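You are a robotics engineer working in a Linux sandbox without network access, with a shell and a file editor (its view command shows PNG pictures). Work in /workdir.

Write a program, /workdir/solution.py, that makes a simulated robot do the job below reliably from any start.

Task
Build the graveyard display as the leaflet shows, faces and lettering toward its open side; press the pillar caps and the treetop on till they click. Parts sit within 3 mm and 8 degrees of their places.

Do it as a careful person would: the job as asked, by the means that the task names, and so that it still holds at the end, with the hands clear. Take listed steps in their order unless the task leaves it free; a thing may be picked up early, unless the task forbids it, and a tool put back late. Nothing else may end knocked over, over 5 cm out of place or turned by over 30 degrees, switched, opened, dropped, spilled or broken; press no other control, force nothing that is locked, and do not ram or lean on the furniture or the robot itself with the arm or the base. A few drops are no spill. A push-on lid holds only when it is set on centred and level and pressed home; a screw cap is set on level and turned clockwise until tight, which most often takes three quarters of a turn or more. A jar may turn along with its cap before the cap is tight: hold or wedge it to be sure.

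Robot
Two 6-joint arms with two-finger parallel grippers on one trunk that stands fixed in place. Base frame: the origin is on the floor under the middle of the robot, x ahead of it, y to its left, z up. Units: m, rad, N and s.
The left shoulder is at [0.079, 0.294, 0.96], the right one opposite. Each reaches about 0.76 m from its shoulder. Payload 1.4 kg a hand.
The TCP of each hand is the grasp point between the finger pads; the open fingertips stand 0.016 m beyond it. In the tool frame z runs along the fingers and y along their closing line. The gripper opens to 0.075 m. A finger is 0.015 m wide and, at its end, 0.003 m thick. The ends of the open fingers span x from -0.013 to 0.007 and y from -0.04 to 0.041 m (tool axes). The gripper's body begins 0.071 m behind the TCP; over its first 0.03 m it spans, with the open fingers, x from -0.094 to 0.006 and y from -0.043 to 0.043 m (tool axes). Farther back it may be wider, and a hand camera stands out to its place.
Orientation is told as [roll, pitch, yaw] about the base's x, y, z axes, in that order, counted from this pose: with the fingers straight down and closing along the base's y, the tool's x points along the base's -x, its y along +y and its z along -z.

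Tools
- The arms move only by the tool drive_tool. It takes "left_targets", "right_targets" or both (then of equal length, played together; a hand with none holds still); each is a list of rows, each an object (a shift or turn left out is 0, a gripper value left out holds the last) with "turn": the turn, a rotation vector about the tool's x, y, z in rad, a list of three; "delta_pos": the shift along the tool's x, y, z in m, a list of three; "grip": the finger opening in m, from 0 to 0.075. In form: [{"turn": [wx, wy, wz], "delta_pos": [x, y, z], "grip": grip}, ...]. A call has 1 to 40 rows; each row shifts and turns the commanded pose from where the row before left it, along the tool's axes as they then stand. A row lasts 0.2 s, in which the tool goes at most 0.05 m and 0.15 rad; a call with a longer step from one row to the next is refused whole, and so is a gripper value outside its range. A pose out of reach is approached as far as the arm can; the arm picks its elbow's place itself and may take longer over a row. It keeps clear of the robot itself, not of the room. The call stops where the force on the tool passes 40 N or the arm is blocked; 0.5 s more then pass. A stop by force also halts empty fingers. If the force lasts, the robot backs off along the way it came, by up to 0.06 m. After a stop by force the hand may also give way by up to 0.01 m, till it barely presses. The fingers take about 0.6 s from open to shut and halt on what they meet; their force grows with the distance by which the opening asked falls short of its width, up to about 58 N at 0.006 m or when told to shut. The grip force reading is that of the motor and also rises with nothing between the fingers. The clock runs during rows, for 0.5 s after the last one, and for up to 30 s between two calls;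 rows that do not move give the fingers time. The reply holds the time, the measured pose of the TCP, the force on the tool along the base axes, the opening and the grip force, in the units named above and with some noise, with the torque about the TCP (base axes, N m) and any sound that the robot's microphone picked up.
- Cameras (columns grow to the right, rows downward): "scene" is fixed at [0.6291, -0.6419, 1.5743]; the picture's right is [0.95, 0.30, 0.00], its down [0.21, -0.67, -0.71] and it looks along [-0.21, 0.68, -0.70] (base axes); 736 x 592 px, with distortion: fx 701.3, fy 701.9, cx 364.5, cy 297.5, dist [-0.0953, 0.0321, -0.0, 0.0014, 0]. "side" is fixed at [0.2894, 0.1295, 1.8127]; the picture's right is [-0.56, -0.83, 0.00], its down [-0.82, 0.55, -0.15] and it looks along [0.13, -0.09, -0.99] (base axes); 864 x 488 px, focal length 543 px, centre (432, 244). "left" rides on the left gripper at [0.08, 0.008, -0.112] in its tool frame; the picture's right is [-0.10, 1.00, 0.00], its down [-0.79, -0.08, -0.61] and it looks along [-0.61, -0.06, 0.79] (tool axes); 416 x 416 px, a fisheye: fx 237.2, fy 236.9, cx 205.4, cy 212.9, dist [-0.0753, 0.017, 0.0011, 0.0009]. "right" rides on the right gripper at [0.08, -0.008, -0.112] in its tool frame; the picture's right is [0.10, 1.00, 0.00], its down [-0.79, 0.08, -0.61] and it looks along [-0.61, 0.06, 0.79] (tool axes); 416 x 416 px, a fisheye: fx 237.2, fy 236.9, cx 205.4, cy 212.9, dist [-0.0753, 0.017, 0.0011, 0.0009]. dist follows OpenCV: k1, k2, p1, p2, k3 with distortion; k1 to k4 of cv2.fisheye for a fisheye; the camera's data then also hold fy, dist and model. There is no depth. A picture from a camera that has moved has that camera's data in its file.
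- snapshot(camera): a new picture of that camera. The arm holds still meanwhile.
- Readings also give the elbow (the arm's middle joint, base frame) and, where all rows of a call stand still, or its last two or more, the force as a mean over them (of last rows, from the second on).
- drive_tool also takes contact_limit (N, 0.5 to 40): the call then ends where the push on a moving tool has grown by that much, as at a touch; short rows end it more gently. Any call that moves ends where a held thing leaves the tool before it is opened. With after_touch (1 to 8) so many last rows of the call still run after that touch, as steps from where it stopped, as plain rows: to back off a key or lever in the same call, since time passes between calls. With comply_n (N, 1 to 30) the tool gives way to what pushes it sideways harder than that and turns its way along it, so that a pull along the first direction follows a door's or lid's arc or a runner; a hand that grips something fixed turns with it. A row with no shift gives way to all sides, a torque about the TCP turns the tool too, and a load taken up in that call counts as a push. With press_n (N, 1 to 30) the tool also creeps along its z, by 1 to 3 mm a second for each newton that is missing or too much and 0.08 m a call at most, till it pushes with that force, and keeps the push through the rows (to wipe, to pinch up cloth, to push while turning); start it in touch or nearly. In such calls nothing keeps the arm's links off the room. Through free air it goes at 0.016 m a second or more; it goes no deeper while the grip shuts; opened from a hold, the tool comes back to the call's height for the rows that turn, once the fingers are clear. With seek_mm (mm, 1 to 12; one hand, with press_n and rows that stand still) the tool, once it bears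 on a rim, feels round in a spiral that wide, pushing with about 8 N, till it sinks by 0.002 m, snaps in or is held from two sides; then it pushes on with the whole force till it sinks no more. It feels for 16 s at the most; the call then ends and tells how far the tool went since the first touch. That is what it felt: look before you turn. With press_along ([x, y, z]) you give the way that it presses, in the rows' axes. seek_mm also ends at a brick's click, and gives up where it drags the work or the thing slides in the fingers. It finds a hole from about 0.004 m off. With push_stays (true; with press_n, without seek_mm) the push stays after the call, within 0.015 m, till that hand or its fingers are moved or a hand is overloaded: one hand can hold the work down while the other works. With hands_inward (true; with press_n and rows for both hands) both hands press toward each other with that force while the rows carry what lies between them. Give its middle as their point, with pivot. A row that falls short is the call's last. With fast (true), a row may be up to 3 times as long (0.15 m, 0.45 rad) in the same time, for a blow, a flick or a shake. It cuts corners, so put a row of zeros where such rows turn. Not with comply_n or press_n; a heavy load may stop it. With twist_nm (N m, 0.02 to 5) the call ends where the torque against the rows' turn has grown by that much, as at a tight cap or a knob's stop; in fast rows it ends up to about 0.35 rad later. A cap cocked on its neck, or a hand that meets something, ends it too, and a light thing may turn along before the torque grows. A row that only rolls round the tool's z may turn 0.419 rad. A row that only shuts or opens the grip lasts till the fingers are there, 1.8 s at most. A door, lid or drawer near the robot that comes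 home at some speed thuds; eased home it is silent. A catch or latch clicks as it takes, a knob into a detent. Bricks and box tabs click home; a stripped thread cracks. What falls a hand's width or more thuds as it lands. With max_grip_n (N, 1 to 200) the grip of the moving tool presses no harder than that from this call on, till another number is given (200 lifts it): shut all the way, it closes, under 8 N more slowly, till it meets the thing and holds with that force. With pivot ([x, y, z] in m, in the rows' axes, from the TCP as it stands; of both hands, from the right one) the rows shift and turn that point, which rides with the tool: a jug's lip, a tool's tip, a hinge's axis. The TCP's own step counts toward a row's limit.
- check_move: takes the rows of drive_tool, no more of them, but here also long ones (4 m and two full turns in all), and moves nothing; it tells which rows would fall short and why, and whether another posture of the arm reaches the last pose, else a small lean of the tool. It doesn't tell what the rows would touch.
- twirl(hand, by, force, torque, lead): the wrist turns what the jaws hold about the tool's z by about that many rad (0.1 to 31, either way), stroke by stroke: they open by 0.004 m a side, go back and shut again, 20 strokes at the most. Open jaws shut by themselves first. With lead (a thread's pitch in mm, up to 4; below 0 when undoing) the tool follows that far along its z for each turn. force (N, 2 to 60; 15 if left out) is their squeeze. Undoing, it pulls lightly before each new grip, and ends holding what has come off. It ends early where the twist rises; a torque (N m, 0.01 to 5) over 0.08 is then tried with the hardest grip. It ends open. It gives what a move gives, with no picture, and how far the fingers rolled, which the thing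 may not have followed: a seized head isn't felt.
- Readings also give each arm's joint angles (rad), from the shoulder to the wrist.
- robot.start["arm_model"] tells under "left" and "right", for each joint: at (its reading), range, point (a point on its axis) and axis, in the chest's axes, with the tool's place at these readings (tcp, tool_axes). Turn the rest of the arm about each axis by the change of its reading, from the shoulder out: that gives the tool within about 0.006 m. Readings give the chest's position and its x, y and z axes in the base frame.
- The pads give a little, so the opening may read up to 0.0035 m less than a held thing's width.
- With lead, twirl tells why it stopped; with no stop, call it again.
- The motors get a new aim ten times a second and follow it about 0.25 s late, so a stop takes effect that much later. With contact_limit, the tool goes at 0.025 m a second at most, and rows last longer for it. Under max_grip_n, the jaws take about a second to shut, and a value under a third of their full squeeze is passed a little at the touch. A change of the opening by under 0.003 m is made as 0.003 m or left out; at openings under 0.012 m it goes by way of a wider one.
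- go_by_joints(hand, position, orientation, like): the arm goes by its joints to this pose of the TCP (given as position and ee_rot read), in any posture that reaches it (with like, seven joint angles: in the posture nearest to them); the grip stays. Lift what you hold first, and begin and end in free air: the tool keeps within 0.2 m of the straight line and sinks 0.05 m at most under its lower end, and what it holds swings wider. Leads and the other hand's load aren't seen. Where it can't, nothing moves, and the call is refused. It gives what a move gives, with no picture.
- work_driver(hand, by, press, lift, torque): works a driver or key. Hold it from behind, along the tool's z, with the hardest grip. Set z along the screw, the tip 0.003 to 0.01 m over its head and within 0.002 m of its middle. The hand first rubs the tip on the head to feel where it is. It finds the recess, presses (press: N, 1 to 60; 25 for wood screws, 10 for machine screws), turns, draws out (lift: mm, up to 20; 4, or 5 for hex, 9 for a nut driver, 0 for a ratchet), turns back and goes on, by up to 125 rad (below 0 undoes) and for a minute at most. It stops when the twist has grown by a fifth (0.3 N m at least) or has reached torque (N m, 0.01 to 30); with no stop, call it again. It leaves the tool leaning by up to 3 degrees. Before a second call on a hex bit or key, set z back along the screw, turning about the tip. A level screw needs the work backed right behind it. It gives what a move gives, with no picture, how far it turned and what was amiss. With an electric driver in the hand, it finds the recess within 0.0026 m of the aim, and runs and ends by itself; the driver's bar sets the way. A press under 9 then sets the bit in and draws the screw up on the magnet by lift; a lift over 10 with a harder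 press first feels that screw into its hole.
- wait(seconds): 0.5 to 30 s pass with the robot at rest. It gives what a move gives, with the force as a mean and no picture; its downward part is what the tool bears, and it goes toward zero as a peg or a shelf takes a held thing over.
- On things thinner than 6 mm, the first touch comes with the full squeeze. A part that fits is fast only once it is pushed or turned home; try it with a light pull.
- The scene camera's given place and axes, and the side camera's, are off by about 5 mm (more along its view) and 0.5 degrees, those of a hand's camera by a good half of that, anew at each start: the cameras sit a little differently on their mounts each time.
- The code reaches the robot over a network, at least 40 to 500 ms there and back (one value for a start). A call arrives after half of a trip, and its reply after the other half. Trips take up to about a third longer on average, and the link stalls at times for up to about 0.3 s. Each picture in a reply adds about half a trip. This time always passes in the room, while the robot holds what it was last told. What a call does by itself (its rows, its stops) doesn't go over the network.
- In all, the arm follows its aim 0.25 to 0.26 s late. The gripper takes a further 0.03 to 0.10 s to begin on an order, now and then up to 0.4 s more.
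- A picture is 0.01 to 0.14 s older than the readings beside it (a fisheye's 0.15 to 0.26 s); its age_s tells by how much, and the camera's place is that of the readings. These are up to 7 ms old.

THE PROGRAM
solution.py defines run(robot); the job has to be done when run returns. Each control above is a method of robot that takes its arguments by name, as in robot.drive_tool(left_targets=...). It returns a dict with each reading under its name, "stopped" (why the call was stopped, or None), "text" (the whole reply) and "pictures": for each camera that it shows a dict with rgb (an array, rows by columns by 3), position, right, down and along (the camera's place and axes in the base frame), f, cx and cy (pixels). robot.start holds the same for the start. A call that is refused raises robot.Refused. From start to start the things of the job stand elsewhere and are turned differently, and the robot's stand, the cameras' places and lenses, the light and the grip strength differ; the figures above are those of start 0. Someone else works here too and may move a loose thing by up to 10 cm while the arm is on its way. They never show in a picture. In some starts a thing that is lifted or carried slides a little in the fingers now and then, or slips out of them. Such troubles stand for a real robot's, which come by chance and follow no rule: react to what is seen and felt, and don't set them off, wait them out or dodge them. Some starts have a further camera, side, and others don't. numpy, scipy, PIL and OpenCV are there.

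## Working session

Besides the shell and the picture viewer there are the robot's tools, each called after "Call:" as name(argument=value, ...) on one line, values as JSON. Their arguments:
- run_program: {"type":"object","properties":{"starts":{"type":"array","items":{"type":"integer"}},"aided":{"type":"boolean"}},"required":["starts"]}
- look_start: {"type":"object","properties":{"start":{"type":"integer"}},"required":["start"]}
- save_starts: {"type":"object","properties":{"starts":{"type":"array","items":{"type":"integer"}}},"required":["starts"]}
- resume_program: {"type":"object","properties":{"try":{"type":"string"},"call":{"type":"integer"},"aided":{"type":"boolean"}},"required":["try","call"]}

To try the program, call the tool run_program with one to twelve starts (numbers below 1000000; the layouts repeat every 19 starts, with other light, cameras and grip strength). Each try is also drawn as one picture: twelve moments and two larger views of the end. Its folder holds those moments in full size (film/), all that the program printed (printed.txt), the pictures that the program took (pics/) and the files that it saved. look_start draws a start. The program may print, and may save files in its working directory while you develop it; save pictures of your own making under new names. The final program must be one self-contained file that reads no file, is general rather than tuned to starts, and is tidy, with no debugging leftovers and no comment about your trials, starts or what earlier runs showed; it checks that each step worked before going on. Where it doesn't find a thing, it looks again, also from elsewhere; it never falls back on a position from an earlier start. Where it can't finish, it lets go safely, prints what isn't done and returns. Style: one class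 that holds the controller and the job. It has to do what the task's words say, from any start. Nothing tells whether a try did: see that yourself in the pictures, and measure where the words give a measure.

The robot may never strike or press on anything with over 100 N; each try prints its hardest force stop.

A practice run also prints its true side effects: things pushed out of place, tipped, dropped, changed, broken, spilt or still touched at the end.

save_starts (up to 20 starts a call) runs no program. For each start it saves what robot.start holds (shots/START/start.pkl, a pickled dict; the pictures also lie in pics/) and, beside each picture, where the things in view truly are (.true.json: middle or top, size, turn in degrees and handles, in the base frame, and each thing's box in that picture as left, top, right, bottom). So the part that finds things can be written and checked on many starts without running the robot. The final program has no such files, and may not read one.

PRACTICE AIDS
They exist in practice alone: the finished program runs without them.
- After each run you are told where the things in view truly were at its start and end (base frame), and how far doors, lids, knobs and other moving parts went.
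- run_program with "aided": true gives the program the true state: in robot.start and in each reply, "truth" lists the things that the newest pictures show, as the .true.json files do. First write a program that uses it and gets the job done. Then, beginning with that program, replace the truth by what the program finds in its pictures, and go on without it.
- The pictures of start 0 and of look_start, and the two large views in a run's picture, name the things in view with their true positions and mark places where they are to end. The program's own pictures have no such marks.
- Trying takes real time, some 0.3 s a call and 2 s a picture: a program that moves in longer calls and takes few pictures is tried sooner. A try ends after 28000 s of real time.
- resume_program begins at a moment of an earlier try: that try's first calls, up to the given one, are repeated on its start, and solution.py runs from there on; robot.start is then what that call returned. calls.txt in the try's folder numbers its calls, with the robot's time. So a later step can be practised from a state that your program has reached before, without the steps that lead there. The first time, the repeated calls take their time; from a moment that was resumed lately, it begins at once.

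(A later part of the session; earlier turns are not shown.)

```bash
cd /workdir; ls; wc -l src/*
```

```text
pics
runs
shots
solution.py
src
start0
tmp
tools
     6 src/_head.txt
   105 src/a_geometry.py
   121 src/b_shapes.py
   233 src/b_things.py
   283 src/c_vision.py
   173 src/c_vision2.py
   115 src/d_arms.py
   201 src/d_grasps.py
   432 src/e_core.py
   346 src/f_find.py
   355 src/g_plan.py
   461 src/h_handle.py
   259 src/i_job.py
     4 src/z_run.py
  3094 total
```

```bash
cd /workdir; cat src/f_find.py
```

```text
    # ------------------------------------------------------------ finding things

    def survey(self):
        """Find the bench and everything on it, and learn the arms' flaws on the way."""
        for arm in self.arms:
            self.park(arm)
        views, need = [], None
        for arm in self.arms:
            views.append(self.overview(arm))
            self.find_leaflet(views)
            cells = self.ground(0.02)
            need = np.ones(len(cells))[:, None] * np.ones(len(SIDES)) if need is None else need
            views += islice(self.views_of(cells, need, [arm]), 7)
            self.find_leaflet(views)
            self.park(arm)
        for latest in (views, views[len(views) // 2:]):
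            for thing, share in self.discover(latest, False):
                if thing.parent is None and share < 0.6:
                    self.lose(thing)
        if any(thing.lost for thing in self.parts):
            self.discover(views, True)
        self.surveyed = True

    def overview(self, arm):
        """A view from high up in which the plinth and the bench are recognised."""
        for number, (bearing, tilt) in enumerate(((-40, 25), (-25, 35), (-55, 25), (-35, 10))):
            place = arm_root(arm.side)[:3, 3] + rot_z(arm.side * bearing * DEG) @ (0.32, 0, 0.02)
            self.travel(arm, pose(place, hand_turn(arm.side * (bearing + 15) * DEG, tilt * DEG)), WIDE, 3)
            view = self.snapshot(arm)
            if number == 0:
                self.study_hand(view)
            if self.watch_plinth(view) and (not self.rack.lost or self.find_bench(view)):
                return self.observe(view, False)
        raise RuntimeError("the plinth and the bench are not in sight")

    def overlooks_plinth(self, view):
        """Whether a view should show enough of the plinth to track it."""
        expect(view, self.scene(view, self.parts + [self.plinth]))
        return self.in_sight(view, self.plinth) > 1500 and view.pose[2, 3] > TABLE + LOW_VIEW

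    def watch_plinth(self, view):
        """Track the plinth in a view or, if that is from high enough, look for it anew. Tells whether the view shows it."""
        if not self.plinth.lost:
            if not self.overlooks_plinth(view):
                return False
            self.loosen(self.plinth, (0.1, 0.1, 0, 0, 0, 0.05))
            if self.track(view, self.plinth, (5, 5, 0, 0, 0, 3)):
                return True
        if view.pose[2, 3] < TABLE + HIGH_VIEW:
            return False
        dots, self.plinth.lost = self.plinth.kind.dots, True
        expect(view, self.scene(view, self.parts))
        grid = np.array([pose((x, y, TABLE)) for x in np.arange(0.24, 0.84, 0.03) for y in np.arange(-0.45, 0.5, 0.03)])
        starts = best_of([view], dots, grid, 1) @ FACE_SPINS[:18:6]
        place = best_of([view], dots, climb([view], dots, starts, sliding(25, 15), self.chance, 30), 1)
        place = best_of([view], dots, climb([view], dots, place @ FACE_SPINS[::18], tumbling(4, 2), self.chance, 40), 1)[0]
        gain, covered, _ = support([view], dots, place[None])[:, 0]
        if gain < 0.35 * covered or covered < 2500:
            return False
        self.reset(self.plinth, None, pose((*place[:2, 3], TABLE), rot_z(yaw_of(place))), (25, 25, 0, 0, 0, 4))
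        self.plinth.lost = not self.track(view, self.plinth, (5, 5, 0, 0, 0, 3))
        return not self.plinth.lost

    def find_bench(self, view):
        """Find the table with its rack and stand, on which the plinth lies."""
        expect(view, self.scene(view))
        view.explained[:] = 0.5
        middle = self.where(self.plinth)[:3, 3]
        grid = np.array([pose(middle, rot_z(yaw * DEG)) @ pose((-x, -y, 0)) for yaw in range(-170, 0, 10)
                         for x in np.arange(0, 0.45, 0.03) for y in np.arange(-0.16, 0.06, 0.03)])
        places = climb([view], LANDMARKS, best_of([view], LANDMARKS, grid, 6), sliding(15, 4), self.chance, 24)
        place = best_of([view], LANDMARKS, places, 1)
        gain, covered, _ = support([view], LANDMARKS, place)[:, 0]
        self.note("bench", place[0, :3, 3] * 1e3, yaw_of(place[0]) / DEG, gain, covered)
        if gain < 0.1 * covered:
            return False
        self.reset(self.rack, None, place[0], (5, 5, 0, 0, 0, 1.5))
        self.reset(self.stand, None, place[0] @ STAND_ON_BENCH, (6, 6, 0, 0, 0, 2))
        return True

    def find_leaflet(self, views):
        self.recall(views, [self.leaflet])
        starts = self.where(self.rack) @ np.array([pose((x, 0.095, 0)) for x in (0.14, 0.22)])
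        places = climb(views, LEAFLET_FOOT, starts, sliding(20, 2), self.chance, 20, 10)
        self.reset(self.leaflet, None, best_of(views, LEAFLET_FOOT, places, 1)[0], (3, 3, 0, 0, 0, 1))

    def recall(self, views, without=()):
        """Bring earlier views up to date with what is known now."""
        for view in views:
            view.pose = self.where(self.rack) @ view.from_rack
            expect(view, self.scene(view, without))

    def observe(self, view, with_plinth=True):
        """Learn from a view what it tells of the known things."""
        if with_plinth:
            self.watch_plinth(view)
        for holder in (self.rack, self.stand):
            if not self.surveyed:
                self.adopt([view], self.seat_guesses([slot for slot in SLOTS if getattr(self, slot.base) is holder]))
            expect(view, self.scene(view, self.parts + [holder]))
            if self.in_sight(view, holder) > 1000:
                self.track(view, holder, (0, 0, 0, 0, 0, 0))
        self.notice_gaps(view)
        view.from_rack = self.relate(self.rack, view.arm.camera)[0]
        return view

    def ground(self, spacing):
        """A grid of points just above the table, the plinth, the rack and the stand."""
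        grid = np.stack(np.meshgrid(np.arange(-0.122, 0.56, spacing), np.arange(-0.245, 0.245, spacing), [0], indexing="ij"), -1)
        points = apply(self.where(self.rack), grid.reshape(-1, 3))
        for holder in (self.plinth, self.rack, self.stand):
            body, local = holder.shape.solids[0].corners, apply(inverse(self.where(holder)), points)
            points[np.all(np.abs(local[:, :2]) < body.max(0)[:2], 1) & (not holder.lost), 2] = TABLE + body[:, 2].max()
        return points + Z * GROUND_RISE

    def views_of(self, points, need, arms, near=0.22):
        """Yield views, each from where a camera sees most of the points from the sides that are still needed."""
        while True:
            options = [self.vantage(arm, points, need, near) for arm in arms]
            best = max(options, key=lambda option: option.worth * (1 if option.arm.parked else 1.3))
            if best.worth <= 0:
                return
            arm = best.arm
            need *= (1 - 0.85 * best.sights) * (1 - 0.4 * best.sights.max(1, keepdims=True))
            self.park(self.other(arm))
            self.travel(arm, best.tool, None if arm.held else WIDE, 3)
            yield self.observe(self.snapshot(arm))

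    def vantage(self, arm, points, need, near):
        """The best of many random poses for an arm's camera."""
        count, chance = 1500, self.chance
        aims = points[chance.choice(len(points), count, p=need.sum(1) / need.sum())]
        bearings = np.arctan2(*(aims - arm.root.place[:3, 3]).T[1::-1]) + chance.normal(0, 0.9, count)
        angles = np.c_[bearings, -chance.uniform(-0.3, 0.9, count), chance.normal(0, 0.25, count)]
        tools = np.tile(np.eye(4), (count, 1, 1))
        tools[:, :3, :3] = Rotation.from_euler("ZYX", angles).as_matrix() @ DOWNWARD
        rays = np.c_[chance.uniform(-0.5, 0.5, count), chance.uniform(-0.6, -0.1, count), np.ones(count)]
        rays *= (near * chance.uniform(0.7, 1.4, count) / np.linalg.norm(rays, axis=1))[:, None]
        tools[:, :3, 3] = aims - np.einsum("nij,nj->ni", tools[:, :3, :3], apply(arm.camera.place, rays))
        postures, strain = self.strain(arm, tools)
        lowest = TABLE + (0.095 if any(thing.lost for thing in self.things) else 0.04) + 0.05 * bool(arm.held)
        kept = np.flatnonzero((strain < 1.2) & (tools[:, 2, 3] > lowest))[:150]
        if len(kept):
            kept = kept[self.room_for(arm, postures[kept], WIDE, self.obstacles([arm.held]), False, horizon=0.03) > 0.022]
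        if not len(kept):
            return Record(arm=arm, worth=0)
        blank, heights = self.blank_view(arm, np.eye(4), WIDE), self.heights([arm.held])
        blank.nearness = np.where(blank.usable, draw(arm.lens, [blank.hand], (0, 0, arm.lens.width, arm.lens.height), False)[0][0], 1e3).ravel()
        best = Record(arm=arm, worth=0)
        for tool in tools[kept]:
            camera = tool @ arm.camera.place
            _, distances, clear = glimpse(blank, apply(inverse(camera), points).T)
            ways = (camera[:3, 3] - points) / distances[:, None]
            marks = points[:, None] + ways[:, None] * np.minimum(SIGHT_STEPS, distances[:, None])[..., None]
            clear &= np.all(heights[height_cells(marks)] < marks[..., 2], 1)
            sights = np.maximum(ways @ SIDES.T, 0) ** 3 * (clear * np.minimum(near / distances, 1) ** 2)[:, None]
            if np.sum(sights * need) > best.worth:
                best = Record(arm=arm, worth=np.sum(sights * need), tool=tool, sights=sights)
        return best

    def heights(self, without):
        """A map of how high the known things stand."""
        heights = np.zeros((HEIGHT_CELLS, HEIGHT_CELLS))
        for thing in self.things:
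            if not thing.lost and thing not in without:
                points = apply(self.where(thing), thing.kind.points)
                np.maximum.at(heights, height_cells(points), points[:, 2])
        return heights

    def odd_sites(self, views, thorough):
        """Points of the ground over which the views show something that is not known: the middles of such spots, or all."""
        ground, totals = self.ground(0.003), 0
        points = np.vstack([ground, ground + Z * 0.025]) if thorough else ground
        for view in views:
            panels = [Record(shape=thing.kind.bulk, place=inverse(view.pose) @ self.where(thing))
                      for thing in self.parts if thing.kind.name == "fence" and not thing.lost]
            barred = maximum_filter(draw(view.lens, panels, (0, 0, view.lens.width, view.lens.height), False)[1][0], 5).ravel()
            pixels, distances, clear = glimpse(view, apply(inverse(view.pose), points).T)
            vague = (barred[pixels] > 0) | (view.explained[pixels] == 0.75)
            weights = clear / np.maximum(distances, 0.2) ** 3
            totals = totals + weights * np.where(vague, [[0], [0.15]], [1 - view.explained[pixels], np.ones(len(points))])
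        odd = (totals[0] > (0.6 if thorough else 0.8) * (totals[1] + 3)).reshape(1 + thorough, GROUND_COLUMNS, -1).any(0)
        odd = blurred(odd.astype(np.float32), 2.0)
        if not thorough:
            return thinned(ground[((odd == maximum_filter(odd, 5)) & (odd > 0.45)).ravel()], 0.008) - Z * GROUND_RISE
        ground, odd = ground.reshape(*odd.shape, 3)[::2, ::2].reshape(-1, 3), maximum_filter(odd, 5)[::2, ::2].ravel()
        return ground[[k for k in np.argsort(-odd)[:250] if odd[k] > 0.4]] - Z * GROUND_RISE

    def missing(self, kind):
        return [thing for thing in self.parts if thing.kind is kind and thing.lost]

    def seat_guesses(self, seats):
        """Guesses that lost parts stand in those of the seats that are free."""
        guesses = []
        for seat in seats:
            base, kind = getattr(self, seat.base), seat.kind
            if self.missing(kind) and not base.lost and not self.occupant(seat) and all(name in self.seated for name in seat.on):
                spins = FACE_SPINS[::3] if kind.name in ("doll", "treetop") else FACE_SPINS[:1]
                guesses += [Record(kind=kind, place=self.seat_pose(seat) @ spin, weight=1.15, base=base,
                                   spreads=(0.4, 0.4, 1, 1.5, 1.5, 8 if len(spins) > 1 else 1)) for spin in spins]
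        return guesses

    def occupant(self, seat):
        """The part that stands in or just over a seat, if any."""
        middle = apply(self.where(getattr(self, seat.base)), seat.place[:3, 3])
        for thing in self.parts:
            place = self.where(thing)
            if (thing.kind is seat.kind and not thing.lost and thing.parent not in self.arms
                    and norm((place[:3, 3] - middle) * [1, 1, 0.4]) < 0.008 and lean_of(place) < 30 * DEG):
                return thing
        return None

    def site_guesses(self, views, kind, sites, ups):
        """Guesses that a part of this kind rests at one of the sites with one of these sides up (None for any)."""
        guesses, wanted = [], 4 + 3 * len(self.missing(kind))
        holders = self.obstacles([thing for thing in self.parts if thing not in self.seated.values()])
        paper = [make_obstacle(self.leaflet.shape, self.where(self.leaflet), 0.012 if kind.name == "ghost" else -0.005)]
        for up in ups:
            upright = up is kind.rests[0]
            if up is None:
                turns = Rotation.random(150, random_state=self.chance).as_matrix()
            else:
                turns = [rot_z(yaw * DEG) @ turn(least_turn(up, Z)) for yaw in np.arange(0, 360 / (kind.turns if upright else 1), 22.5)]
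            places = np.array([pose(site) for site in sites])[:, None] @ np.array([resting(kind.shape, r, 0, 0, 0) for r in turns])
            gains, covered, _ = support(views, kind.dots, places.reshape(-1, 4, 4)).reshape(3, len(sites), -1)
            scores = np.maximum(gains, 0) ** 2 / (covered + 1)
            chosen = [k for k in np.argsort(-scores.max(1))[:wanted] if scores[k].max() > 0]
            if chosen:
                size = max(4, 0.2 * kind.shape.radius / MM)
                starts = places[chosen, scores[chosen].argmax(1)]
                ends = (climb(views, kind.dots, starts, tumbling(size, 14), self.chance, 40, 14) if up is None
                        else climb(views, kind.dots, starts, sliding(size, 12), self.chance))
                spreads = (3, 3, 3, 10, 10, 10) if up is None else (2, 2, 0.1, 0.1, 0.1, 6) if upright else (2, 2, 1, 6, 6, 6)
                ends = ends[(clearance(carried(ends, kind.shape.middle[None]), np.zeros(1), holders) > -2 * MM)
                            & (clearance(carried(ends, kind.points), np.zeros(len(kind.points)), paper) > 0)]
                guesses += [Record(kind=kind, place=place, weight=0.7 if up is None else 1 if up is kind.usual else 0.8, base=None,
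                                   spreads=spreads) for place in ends]
        return guesses

    def discover(self, views, thorough, any_way=False):
        """Give the lost parts the poses that account best for what the known scene leaves unexplained.

        A quick search thinks only of parts that rest as they usually do."""
        self.recall(views)
        if not self.surveyed:
            self.adopt(views, self.seat_guesses(SLOTS))
        sites, guesses = self.odd_sites(views, thorough), self.seat_guesses(SEATS + SLOTS * self.surveyed)
        for kind in KINDS.values():
            if self.missing(kind) and len(sites):
                guesses += self.site_guesses(views, kind, sites, kind.rests + [None] * any_way if thorough else [kind.usual])
        found = self.adopt(views, guesses)
        if found and thorough and any(thing.lost for thing in self.parts):
            found += self.discover(views, thorough, any_way)
        return found

    def adopt(self, views, guesses):
        """Accept the guesses that hold up, the best first. Gives the parts found, and how plainly each shows."""
        accepted = []
        for guess in guesses:
            guess.rated, guess.score = -1, np.inf
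        while guesses:
            guess = guesses.pop(int(np.argmax([guess.score for guess in guesses])))
            kind, middle = guess.kind, apply(guess.place, guess.kind.shape.middle)
            if not self.missing(kind) or sum(other is kind and norm(middle - point) < 0.008 for other, point in self.mirages) > 1:
                continue
            if guess.rated < len(accepted):
                tables = [support([view], kind.dots, JITTERS @ guess.place) for view in views]
                guess.totals = sum(table[:, table[0].argmax()] for table in tables)
                guess.rated, guess.score = len(accepted), guess.weight * guess.totals[0]
                gain, covered, alike = guess.totals
                stocked = guess.base in (self.rack, self.stand) and not self.surveyed
                needed = 150 - min(covered, 130) if stocked else kind.vivid * max(120, 0.2 * covered)
                guesses += [guess] * bool(gain > needed and alike > 0.45 * covered)
                continue
            if guess.base is None:
                guess.place = best_turned(views, kind, guess.place, self.chance)
            thing = min(self.missing(kind), key=lambda thing: norm(self.where(thing)[:3, 3] - middle))
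            self.reset(thing, guess.base, inverse(self.where(guess.base)) @ guess.place, guess.spreads)
            thing.faced = not kind.face
            self.note("found", thing, guess.totals)
            accepted.append((thing, guess.totals[0] / guess.totals[1] / kind.vivid))
            for view in views:
                expect(view, [Record(shape=kind.shape, place=inverse(view.pose) @ guess.place)], False)
                self.read_face(view, thing)
        return accepted

    def search(self, thing):
        """Look for a lost thing: first near where it was, then, and after failures with it, all over the bench."""
        thing.searches += 1
        cells, effort = self.ground(0.02), min(thing.searches + thing.failures // 3, 4)
        distances = np.linalg.norm(cells[:, :2] - self.where(thing)[:2, 3], axis=1)
        need = np.exp(-0.5 * (distances / (0.06 * effort ** 1.5)) ** 2)[:, None] * np.ones(len(SIDES)) + 1e-4
        views = []
        for view in islice(self.views_of(cells, need, self.arms), 1 + 2 * effort):
            views.append(view)
            if not thing.lost:
                break
        if not self.plinth.lost:
            self.discover(views, True, thing.searches > 1)

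    def read_face(self, view, thing):
        """Gather what a view tells of where a thing's face is."""
        thing.signs += np.max([face_evidence(view, thing.kind, shifted(self.where(thing), Z * rise) @ FACE_SPINS)
                               for rise in (-2 * MM, 0, 2 * MM)], 0)

    @staticmethod
    def face_spins(thing):
        """The numbers of the spins at which a thing's face may be, given its outline."""
        return np.arange(0, len(FACE_SPINS), 1 if thing.kind.name == "ghost" else len(FACE_SPINS) // 2)

    def faces_elsewhere(self, thing):
        """Whether the views speak plainly for a thing's face being well away from where its model has it."""
        options = self.face_spins(thing)
        near = np.abs(wrap(options, len(FACE_SPINS))) <= 2
        return thing.signs[options[~near]].max() > max(thing.signs[options[near]].max(), 0) + 0.3

    def inspect(self, thing):
        """Look at a thing from several sides, turning its model's face to where it most likely is, until that is plain."""
        middle, options = apply(self.where(thing), thing.shape.middle), self.face_spins(thing)
        need = 0.4 + np.maximum(-SIDES @ self.where(thing)[:3, 1], 0)[None]
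        for view in islice(self.views_of((middle + Z * 0.02)[None], need, self.arms, 0.17), 4):
            if self.screened(view, thing):
                continue
            before = self.where(thing)
            self.find_again(view, thing, (6, 6, 0.3, 0.5, 0.5, 10))
            if len(options) > 2:
                thing.signs = np.roll(thing.signs, -round(yaw_of(inverse(before) @ self.where(thing)) / (5 * DEG)))
            expect(view, self.scene(view))
            self.read_face(view, thing)
            best = options[blurred(np.tile(thing.signs, 3)[None], 1.0)[0, len(FACE_SPINS) + options].argmax()]
            thing.place, thing.signs = thing.place @ FACE_SPINS[best], np.roll(thing.signs, -best)
            rivals = thing.signs[options[np.abs(wrap(options, len(FACE_SPINS))) > 9]]
            self.note("signs", thing.kind.name, best * 5, thing.signs[0], rivals.max())
            if thing.signs[0] > rivals.max() + 0.35 and (len(options) == 2 or thing.signs[0] > 0.3):
                self.loosen(thing, (0.3, 0.3, 0, 0, 0, 6))
                thing.faced = self.track(view, thing, (2, 2, 0.3, 0.5, 0.5, 10))
                self.note("faced", thing.kind.name, yaw_of(self.where(thing)) / DEG)
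                return

    def find_again(self, view, thing, slack):
        """Track a thing that the view must show, unless something is in the way."""
        if thing.lost or not (self.screened(view, thing) or self.track(view, thing, slack)):
            self.mirages.append((thing.kind, apply(self.where(thing), thing.shape.middle)))
            self.lose(thing)
            raise RuntimeError(f"the {thing.kind.name} is not where it was")
```

```bash
cd /workdir; cat src/e_core.py
```

```text
# ---------------------------------------------------------------- the controller and the job

class Builder:
    """Builds the graveyard display. One filter estimates the arms' flaws and the places of all things."""

    def __init__(self, robot):
        self.robot = robot
        self.covariance = np.zeros((0, 0))
        self.frames = []
        self.seated = {}
        self.reserved = []
        self.mirages = []
        self.clicks = self.drags = 0
        self.busy = None
        self.surveyed = self.doubtful = False
        self.audited = set()
        self.chance = np.random.default_rng(0)
        self.arms = [self.add_arm("left", 1), self.add_arm("right", -1)]
        self.things = [self.add_thing(KINDS[name]) for name in ("rack", "stand", "leaflet", "plinth")]
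        self.rack, self.stand, self.leaflet, self.plinth = self.things
        self.parts = [self.add_thing(seat.kind) for seat in SEATS]
        self.things += self.parts
        self.read(robot.start)

    # ------------------------------------------------------------ estimation

    def add_state(self, covariance):
        first = len(self.covariance)
        self.covariance = block_diag(self.covariance, covariance)
        return slice(first, len(self.covariance))

    def add_frame(self, parent, place, spreads):
        frame = Record(slot=self.add_state(np.diag(np.square(spreads))), parent=parent, place=place)
        self.frames.append(frame)
        return frame

    def add_arm(self, name, side):
        start = self.robot.start
        angles = np.array(start[name + "_joint angles"])[JOINT_READINGS]
        arm = Record(slot=self.add_state(np.diag(FLAW_SPREADS ** 2)), name=name, side=side, flaws=FLAW_MEANS.copy(),
                     angles=angles, way=np.zeros(6), bias=np.zeros(3), held=None, pinch=None, parked=False,
                     lags=LAG_MEANS.copy(), doubt=np.diag(np.r_[np.zeros(6), LAG_SPREADS] ** 2), surprise=0,
                     lens=make_lens(start["pictures"][name]), table=None)
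        self.rebase(arm, angles, 3)
        arm.root = self.add_frame(None, nudged(arm_root(side), np.array([0, 0, 0, 0, -0.011, 0])),
                                  [1 * MM, 1 * MM, 3 * MM, 0.007, 0.007, 0.001])
        arm.camera = self.add_frame(arm, CAMERA_MOUNTS[side], [3.5 * MM, 3.5 * MM, 4.5 * MM, 0.005, 0.005, 0.005])
        return arm

    def add_thing(self, kind):
        thing = self.add_frame(None, np.eye(4), np.zeros(6))
        thing.kind, thing.shape, thing.lost, thing.faced, thing.fast = kind, kind.shape, True, False, False
        thing.failures, thing.setbacks, thing.searches, thing.signs = 0, 0, 0, np.zeros(len(FACE_SPINS))
        return thing

    def locate(self, frame):
        """The pose of a frame (of an arm: its tool) in the room, and how it depends on the filter's state."""
        if frame is None:
            return np.eye(4), np.zeros((6, len(self.covariance)))
        if hasattr(frame, "angles"):
            table = flaw_table(frame.side, frame.angles, frame.way)
            joints = arm_frames(frame.side, frame.angles + table @ frame.flaws)
            parent, local, own = frame.root, joints[6], arm_jacobian(frame.side, joints) @ table
        else:
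            parent, local, own = frame.parent, frame.place, np.eye(6)
        base, jacobian = self.locate(parent)
        place = base @ local
        jacobian = lever(place[:3, 3] - base[:3, 3]) @ jacobian
        jacobian[:, frame.slot] = both(base[:3, :3]) @ own
        return place, jacobian

    def where(self, frame):
        return self.locate(frame)[0]

    def relate(self, origin, frame):
        """Like locate, but as seen from another frame."""
        base, base_jacobian = self.locate(origin)
        place, jacobian = self.locate(frame)
        return (inverse(base) @ place,
                both(base[:3, :3].T) @ (jacobian - lever(place[:3, 3] - base[:3, 3]) @ base_jacobian))

    def attach(self, thing, parent):
        thing.place, jacobian = self.relate(parent, thing)
        thing.parent = parent
        self.covariance[thing.slot] = jacobian @ self.covariance
        self.covariance[:, thing.slot] = self.covariance @ jacobian.T

    def loosen(self, thing, spreads, about=None):
        """Allow that a thing has moved by so much (mm and degrees), turning about a point in its parent's frame."""
        back = lever(np.zeros(3) if about is None else thing.place[:3, 3] - about)
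        spreads = np.multiply(spreads, UNITS) * (RACK_PLAY if thing.parent is self.rack else 1)
        self.covariance[thing.slot, thing.slot] += back @ np.diag(spreads ** 2) @ back.T

    def reset(self, thing, parent, place, spreads, about=None):
        thing.parent, thing.place, thing.lost = parent, place, False
        self.covariance[thing.slot] = self.covariance[:, thing.slot] = 0
        self.loosen(thing, spreads, about)

    def fuse(self, sightings):
        """Take in sightings: each gives evidence on the pose of a frame as seen from its origin."""
        information = block_diag(*[s.information for s in sightings])
        total = np.zeros(len(self.covariance))
        for _ in range(3):
            relations = [self.relate(s.origin, s.frame) for s in sightings]
            jacobian = np.vstack([r[1] for r in relations])
            pull = np.concatenate([s.pull + s.information @ difference(s.place, r[0])
                                   for s, r in zip(sightings, relations)])
            shared = self.covariance @ jacobian.T
            gain = shared @ np.linalg.inv(np.eye(len(pull)) + information @ jacobian @ shared)
            step = gain @ (pull + information @ jacobian @ total) - total
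            total += step
            for arm in self.arms:
                arm.flaws += step[arm.slot]
            for frame in self.frames:
                frame.place = nudged(frame.place, step[frame.slot])
            if np.abs(step).max() < 0.003:
                break
        self.covariance -= gain @ information @ shared.T
        self.covariance = (self.covariance + self.covariance.T) / 2

    # ------------------------------------------------------------ readings and motion

    def read(self, reply):
        self.clicks += "snap" in reply.get("text", "")
        for arm in self.arms:
            name = arm.name + "_"
            angles = np.array(reply[name + "joint angles"])[JOINT_READINGS]
            arm.position = np.array(reply[name + "position"]) - arm_root(arm.side)[:3, 3]
            frames = arm_frames(arm.side, angles)
            slope = arm_jacobian(arm.side, frames)[:3]
            angles = angles + slope.T @ np.linalg.solve(slope @ slope.T + 0.01 * np.eye(3),
                                                        arm.position - arm.bias - frames[6, :3, 3])
            change = angles - arm.angles
            if np.abs(change).max() > 0.003 or norm(slope @ change) > 0.4 * MM:
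                arm.way = np.clip(arm.way + change / JOINT_PLAY * (np.abs(change) > 0.001), -1, 1)
                arm.angles = angles
                self.wander(arm, np.exp(-norm(change) / 0.6))
            arm.gap = reply[name + "finger_gap"]
            arm.squeeze = reply[name + "grip_force"]
            arm.force = np.array(reply.get(name + "mean force") or reply[name + "ft_force"])

    def wander(self, arm, kept):
        own = slice(arm.slot.start, arm.slot.start + 6)
        arm.flaws[:6] *= kept
        self.covariance[own] *= kept
        self.covariance[:, own] *= kept
        self.covariance[own, own] += np.diag((1 - kept * kept) * FLAW_SPREADS[:6] ** 2)

    def readings_for(self, arm, tool):
        """The joint readings at which the tool truly has this pose, coming from where it is."""
        q = solve_arm(arm.side, inverse(arm.root.place) @ tool)[0]
        way = np.clip(arm.way + (q - self.posture(arm)) / 0.002, -1, 1)
        return q - flaw_table(arm.side, q - arm.flaws[6:12], way) @ arm.flaws

    @staticmethod
    def rebase(arm, command, doubt):
        """Take it that the robot holds this command, give or take so many times its usual noise."""
        arm.command, arm.aim = command, arm_frames(arm.side, command)[6]
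        back = lever(-arm.aim[:3, 3])
        arm.doubt[:6] = arm.doubt[:, :6] = 0
        arm.doubt[:6, :6] = doubt ** 2 * back @ AIM_NOISE @ back.T

    def send(self, arm, commands, grip=None, **options):
        """Drive through commanded joint angles, one row each, setting the fingers halfway. Rows count to four decimals only."""
        rows, aim = [], arm.aim
        for q in commands:
            step = inverse(aim) @ arm_frames(arm.side, q)[6]
            shift, spin = step[:3, 3].round(4), turn_vector(step[:3, :3]).round(4)
            rows.append({"delta_pos": shift.tolist(), "turn": spin.tolist()})
            aim = aim @ pose(shift, turn(spin))
        if grip is not None:
            rows[len(rows) // 2]["grip"] = float(grip)
        reply = self.robot.drive_tool(**{arm.name + "_targets": rows}, **options)
        arm.command, arm.aim = commands[-1], aim
        self.read(reply)
        self.note("reply", reply)
        reply["cut short"] = bool(reply["stopped"]) or "out of reach" in reply["text"]
        if reply["cut short"]:
            self.rebase(arm, arm.angles + arm.way * JOINT_LAG * (not reply["stopped"]), 12)
        if arm.held and "left the tool" in reply["text"]:
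            self.read(self.robot.wait(seconds=1))
            if arm.gap < 1.2 * MM:
                self.drop(arm)
        return reply

    def drop(self, arm):
        thing, arm.held = arm.held, None
        self.attach(thing, None)
        self.lose(thing)
        raise RuntimeError(f"the {thing.kind.name} has slipped out of the fingers")

    def follow(self, arm, path, rest=0, free=True, **options):
        """Move along joint readings, one row each, leading each joint by its friction."""
        commands, way, reached = [], np.zeros(6), [arm.angles]
        for i, q in enumerate(path):
            ahead = path[min(i + 2, len(path) - 1)] - reached[-1]
            way = np.where(np.abs(ahead) > 0.0015, np.sign(ahead), way)
            reached.append(np.where(way * (q - reached[-1]) > 0, q, reached[-1]))
            commands.append(q + lag_table(arm.side, q, way) @ arm.lags)
        commands = self.paced(arm, commands) + commands[-1:] * rest
        for first in range(0, len(commands), 40):
            if self.send(arm, commands[first:first + 40], **options)["cut short"]:
                return
        if free and len(path) + rest > 3:
            self.learn_lags(arm, way, way * (reached[-1] - reached[-8:][0]) > 0.004)

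    def learn_lags(self, arm, way, sliding):
        """From where a free move ends, correct the joints' lags and the pose that the robot is taken to aim at."""
        frames = arm_frames(arm.side, arm.angles)
        slope, table = arm_jacobian(arm.side, frames), lag_table(arm.side, arm.angles, way)
        effect = np.hstack([-lever(frames[6, :3, 3]), slope @ table])
        error = difference(arm.aim, frames[6]) - slope @ table @ arm.lags
        noise = slope @ np.diag((np.where(sliding, 0.15, 0.7) * JOINT_LAG + 0.001) ** 2) @ slope.T + AIM_NOISE
        surprise = error @ np.linalg.solve(effect @ arm.doubt @ effect.T + noise, error)
        if min(surprise, arm.surprise) > 20:
            self.rebase(arm, arm.command, 12)
        spread = effect @ arm.doubt @ effect.T + noise
        gain = arm.doubt @ effect.T @ np.linalg.inv(spread) * min(1.0, 12 / (error @ np.linalg.solve(spread, error)))
        step = gain @ error
        self.note("lag", error, surprise, arm)
        arm.aim, arm.lags = pose(step[:3], turn(step[3:6])) @ arm.aim, arm.lags + step[6:]
        arm.command, arm.surprise = solve_arm(arm.side, arm.aim)[0], surprise
        arm.doubt -= gain @ effect @ arm.doubt
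        arm.doubt[:6, :6] += 0.002 * AIM_NOISE

    @staticmethod
    def paced(arm, commands):
        """The commands, with others put in where a step is too long for a row."""
        out = [arm.command]
        for q in commands:
            start = out[-1]
            for count in range(1, 99):
                between = np.linspace(start, q, count + 1)
                poses = [arm_frames(arm.side, b)[6] for b in between]
                steps = np.array([difference(a, b) for a, b in zip(poses, poses[1:])])
                if np.linalg.norm(steps[:, :3], axis=1).max() < 0.045 and np.linalg.norm(steps[:, 3:], axis=1).max() < 0.14:
                    break
            out += list(between[1:])
        return out[1:]

    def glide(self, arm, tool, rows=4, rest=0, **options):
        """Move the tool to a pose in a straight line, easing in."""
        start = self.where(arm)
        step = difference(tool, start)
        shares = np.sin(np.linspace(0, np.pi / 2, rows + 1)[1:])
        self.follow(arm, [self.readings_for(arm, nudged(start, k * step)) for k in shares], rest, **options)

    def land(self, arm, tool, point, lift, rest=1):
        """Come down on a pose from a little off it, turning about a point on the way.

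        Every joint then moves enough, to the very end, for its friction to act alike each time."""
        goal = solve_arm(arm.side, inverse(arm.root.place) @ tool)[0]
        axes = joint_axes(arm.side, arm.root.place @ arm_frames(arm.side, goal))[3:]
        ways = np.array([[shifted(turned_about(tool, point, share * 1.8 * DEG * np.dot(signs, axes)), share * lift)
                          for signs in product((-1, 1), repeat=3)] for share in (1, 1 / 3)])
        postures, strain = self.strain(arm, ways)
        late = 3 * (postures[1] - goal)
        moving = np.minimum(np.minimum(np.abs(late), (postures[0] - goal) * np.sign(late)) / JOINT_LAG, 3)
        if self.where(arm)[2, 3] < tool[2, 3] + 3 * MM:
            self.glide(arm, shifted(self.where(arm), 0.7 * lift), 2, free=False)
        self.glide(arm, ways[0, np.argmax(moving.min(1) + moving[:, 1:4].min(1) - 0.3 * np.minimum(strain[0], 50))], 3, free=False)
        self.glide(arm, tool, 8, rest, free=False)

    def press(self, arm, angles, force, point):
        """Command what makes the joints' springs push with this force at a point of the tool."""
        frames = arm.root.place @ arm_frames(arm.side, self.posture(arm))
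        torques = (lever(point - frames[6, :3, 3]) @ arm_jacobian(arm.side, frames))[:3].T @ force
        goal = angles + torques / JOINT_STIFFNESS
        return self.send(arm, self.paced(arm, np.linspace(arm.command, goal, 4)[1:]) + [goal] * 2)

    def set_grip(self, arm, gap, **options):
        return self.send(arm, [arm.command], grip=gap, **options)

    # ------------------------------------------------------------ seeing

    def snapshot(self, arm):
        picture = self.robot.snapshot(camera=arm.name)["pictures"][arm.name]
        tool = inverse(arm_root(arm.side)) @ given_pose(picture) @ inverse(CAMERA_MOUNTS[arm.side])
        arm.angles, arm.bias = solve_arm(arm.side, tool)[0], arm.position - tool[:3, 3]
        view = self.blank_view(arm, self.where(arm.camera), arm.gap - 0.5 * MM * bool(arm.held))
        view.image = picture["rgb"].astype(np.float32)
        if arm.table is None:
            arm.table = table_tone(view.image, view.usable)
        view.table, view.traits = arm.table, traits_of(view.image, arm.table)
        view.bare = likeness(view.traits, 0).astype(np.float32)
        return view

    @staticmethod
    def blank_view(arm, camera, gap):
        lens, tool = arm.lens, inverse(arm.camera.place)
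        palm = draw(lens, [Record(shape=PALM, place=tool)], (0, 0, lens.width, lens.height), False)[1][0]
        return Record(arm=arm, lens=lens, pose=camera, hand=Record(shape=hand_shape(arm.side, gap), place=tool, prior=None),
                      usable=lens.usable & (cv2.dilate((palm > 0).astype(np.uint8), np.ones((15, 15))) == 0))

    def scene(self, view, without=()):
        """The hand and all known bodies, in the camera's frame."""
        bodies = [(thing.shape, self.where(thing)) for thing in self.things if not thing.lost and thing not in without]
        bodies += [(BEAM, np.eye(4))] + ([(OPEN_TABLE, np.eye(4))] if self.rack.lost else [(BENCH, self.where(self.rack))])
        return [view.hand] + [Record(shape=shape, place=inverse(view.pose) @ place) for shape, place in bodies]

    def study_hand(self, view):
        """Find how the camera sits on the hand from the fingers in its picture."""
        arm, place = view.arm, view.hand.place
        hand = Record(shape=view.hand.shape, place=place, prior=(place, np.diag(np.array([0.004] * 3 + [0.005] * 3) ** -2)),
                      roughness=lambda _: np.diag(np.array([0.5 * MM] * 3 + [0.003] * 3) ** 2))
        match(view, [hand], (40, 150, 390, 370), [5, 5, 4, 3, 2, 2, 1, 1, 0, 0, 0])
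        self.fuse([sighting(arm.camera, arm, **vars(hand.evidence))])
        view.hand.place = inverse(arm.camera.place)

    def fit(self, view, thing):
        """Fit one thing's model to a view, starting from what the filter expects."""
        arm, lens = view.arm, view.lens
        expected, spread = self.foresee(arm.camera, thing)
        values, vectors = np.linalg.eigh(spread)
        steps, place = (vectors * np.sqrt(values)).T, expected
        doubt = max(np.abs(to_pixels(lens, apply(nudged(place, step), thing.shape.frame))
                           - to_pixels(lens, apply(place, thing.shape.frame))).mean() for step in steps)
        if doubt > 3.5 and not (thing is arm.held and thing.kind.name == "fence"):
            steps = steps @ (both(view.pose[:3, :3]) @ lever(place[:3, :3] @ thing.shape.middle)).T
            place = inverse(view.pose) @ climb([view], thing.kind.dots, (view.pose @ place)[None], steps, self.chance, 90)[0]
            doubt = 2 + 0.05 * doubt
        box = pixel_box(lens, apply(place, thing.shape.frame), 8 + 4 * doubt)
        if box is None:
            return None
        riders = [other for other in self.things if other.parent is thing and not other.lost]
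        body = Record(shape=model(thing.shape.solids + [part for other in riders for part in moved(other.shape.solids, other.place)]),
                      place=place, prior=(expected, np.linalg.inv(2 * spread)), roughness=lambda place: model_spread(thing, place))
        copy = match(view, [body] + self.backdrop(view, box, [thing] + riders), box,
                     [level for level in (6, 4, 4, 3, 2, 2, 1.5) if level < 2.5 * doubt] + [1, 0.5, 0, 0])
        mine = (copy.spread.get(1, 0) > 0.3) & view.usable[box[1]:box[3], box[0]:box[2]]
        if mine.sum() < 30:
            return None
        found = sighting(arm.camera, thing, **vars(body.evidence))
        gain, covered, _ = support([view], thing.kind.dots, (view.pose @ body.place)[None])[:, 0]
        found.copy, found.backing = copy, 1.0 if thing is arm.held else gain / (covered + 1)
        found.misfit = float(np.mean(np.log1p(copy.misfit[mine] / 6)))
        found.surprise = self.surprise(found)
        return found

    def backdrop(self, view, box, without):
        """The hand, and as one body all other known things that reach into a box of the view."""
        solids = []
        for thing in self.things:
            if thing not in without and not thing.lost:
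                seen = inverse(view.pose) @ self.where(thing)
                if pixel_box(view.lens, apply(seen, thing.shape.frame), 0, box):
                    solids += moved(thing.shape.solids, seen)
        return [view.hand] + ([Record(shape=model(solids), place=np.eye(4), prior=None)] if solids else [])

    def foresee(self, camera, thing):
        """The pose in which a camera should see a thing, and its spread."""
        expected, jacobian = self.relate(camera, thing)
        return expected, jacobian @ self.covariance @ jacobian.T + np.diag(np.array([0.3 * MM] * 3 + [0.003] * 3) ** 2)

    def surprise(self, found):
        """By how many spreads a sighting is off what the filter expects."""
        expected, spread = self.foresee(found.origin, found.frame)
        step = difference(found.place, expected)
        return float(np.sqrt(step @ np.linalg.solve(spread, step)))

    def unsettle(self, arm, found):
        """Put what is surprising in a sighting down to a passing flaw of the arm, so that it leaves no lasting mark."""
        wandering = arm.slot.start + np.arange(6)
        for times in (1, 2, 4, 8, 16, 32):
            if self.surprise(found) > 4.5:
                self.covariance[wandering, wandering] += (times * FLAW_SPREADS[:6]) ** 2

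    def track(self, view, thing, slack, about=None):
        """Update a thing's pose from a view, allowing for a move by the slack if need be. Tells whether it is there."""
        view.pose = self.where(view.arm.camera)
        expect(view, self.scene(view, [thing] if thing in self.parts and thing.parent is None else self.parts + [thing]))
        found, known = self.fit(view, thing), self.covariance.copy()
        amiss = found and (found.misfit > 0.8 or found.surprise > 4.5 or found.backing < -0.1)
        if amiss or found and thing in self.parts and found.backing < 0.25 * thing.kind.vivid:
            first = found
            self.loosen(thing, slack, about)
            found = self.fit(view, thing)
            if not amiss and not (found and found.backing > first.backing + 0.15):
                found, self.covariance = first, known.copy()
        if found and found.surprise > 5.5 and np.any(slack):
            self.loosen(thing, np.multiply(slack, found.surprise / 2), about)
            found = self.fit(view, thing)
        self.note("track", view, thing, found)
        if not found or found.backing < -0.1 or found.misfit > (0.9 if found.surprise < 5.5 else 0.3):
            self.covariance = known
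            return False
        self.unsettle(view.arm, found)
        self.fuse([found])
        view.pose = self.where(view.arm.camera)
        return True

    def in_sight(self, view, thing):
        """How many pixels of a thing the view should show, as last expected."""
        return 0 if thing.lost else support([view], thing.kind.dots, self.where(thing)[None])[1, 0]

    def in_plain_sight(self, view, thing):
        """Whether the view should show a fair part of a thing, not hidden by other parts."""
        expect(view, self.scene(view, [thing]))
        shown = self.in_sight(view, thing)
        expect(view, self.scene(view, self.parts))
        return shown > max(150, 0.6 * self.in_sight(view, thing))

    def screened(self, view, thing):
        """Whether other things hide most of what the hand leaves to be seen of a thing."""
        expect(view, [view.hand])
        unhindered = self.in_sight(view, thing)
        expect(view, self.scene(view, [thing]))
        return self.in_sight(view, thing) < 0.4 * unhindered

    def notice_gaps(self, view):
        """Count loose parts as lost, and the display as in doubt, if the view shows the bare ground in their places."""
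        expect(view, self.scene(view, self.parts))
        for thing in self.parts:
            if not thing.lost and not thing.fast and thing.parent not in self.arms:
                gain, covered, _ = support([view], thing.kind.dots, self.where(thing)[None])[:, 0]
                if gain < -0.62 * covered - 15 and self.in_plain_sight(view, thing):
                    self.note("gap", thing, gain, covered)
                    if thing in self.seated.values():
                        self.doubtful = True
                    else:
                        self.lose(thing)

    def lose(self, thing):
        thing.lost, thing.faced, thing.fast, thing.searches, thing.signs = True, False, False, 0, np.zeros(len(FACE_SPINS))
        self.unseat(thing)

    def unseat(self, thing):
        self.seated = {name: other for name, other in self.seated.items() if other is not thing}

    def note(self, *what):
        pass
```

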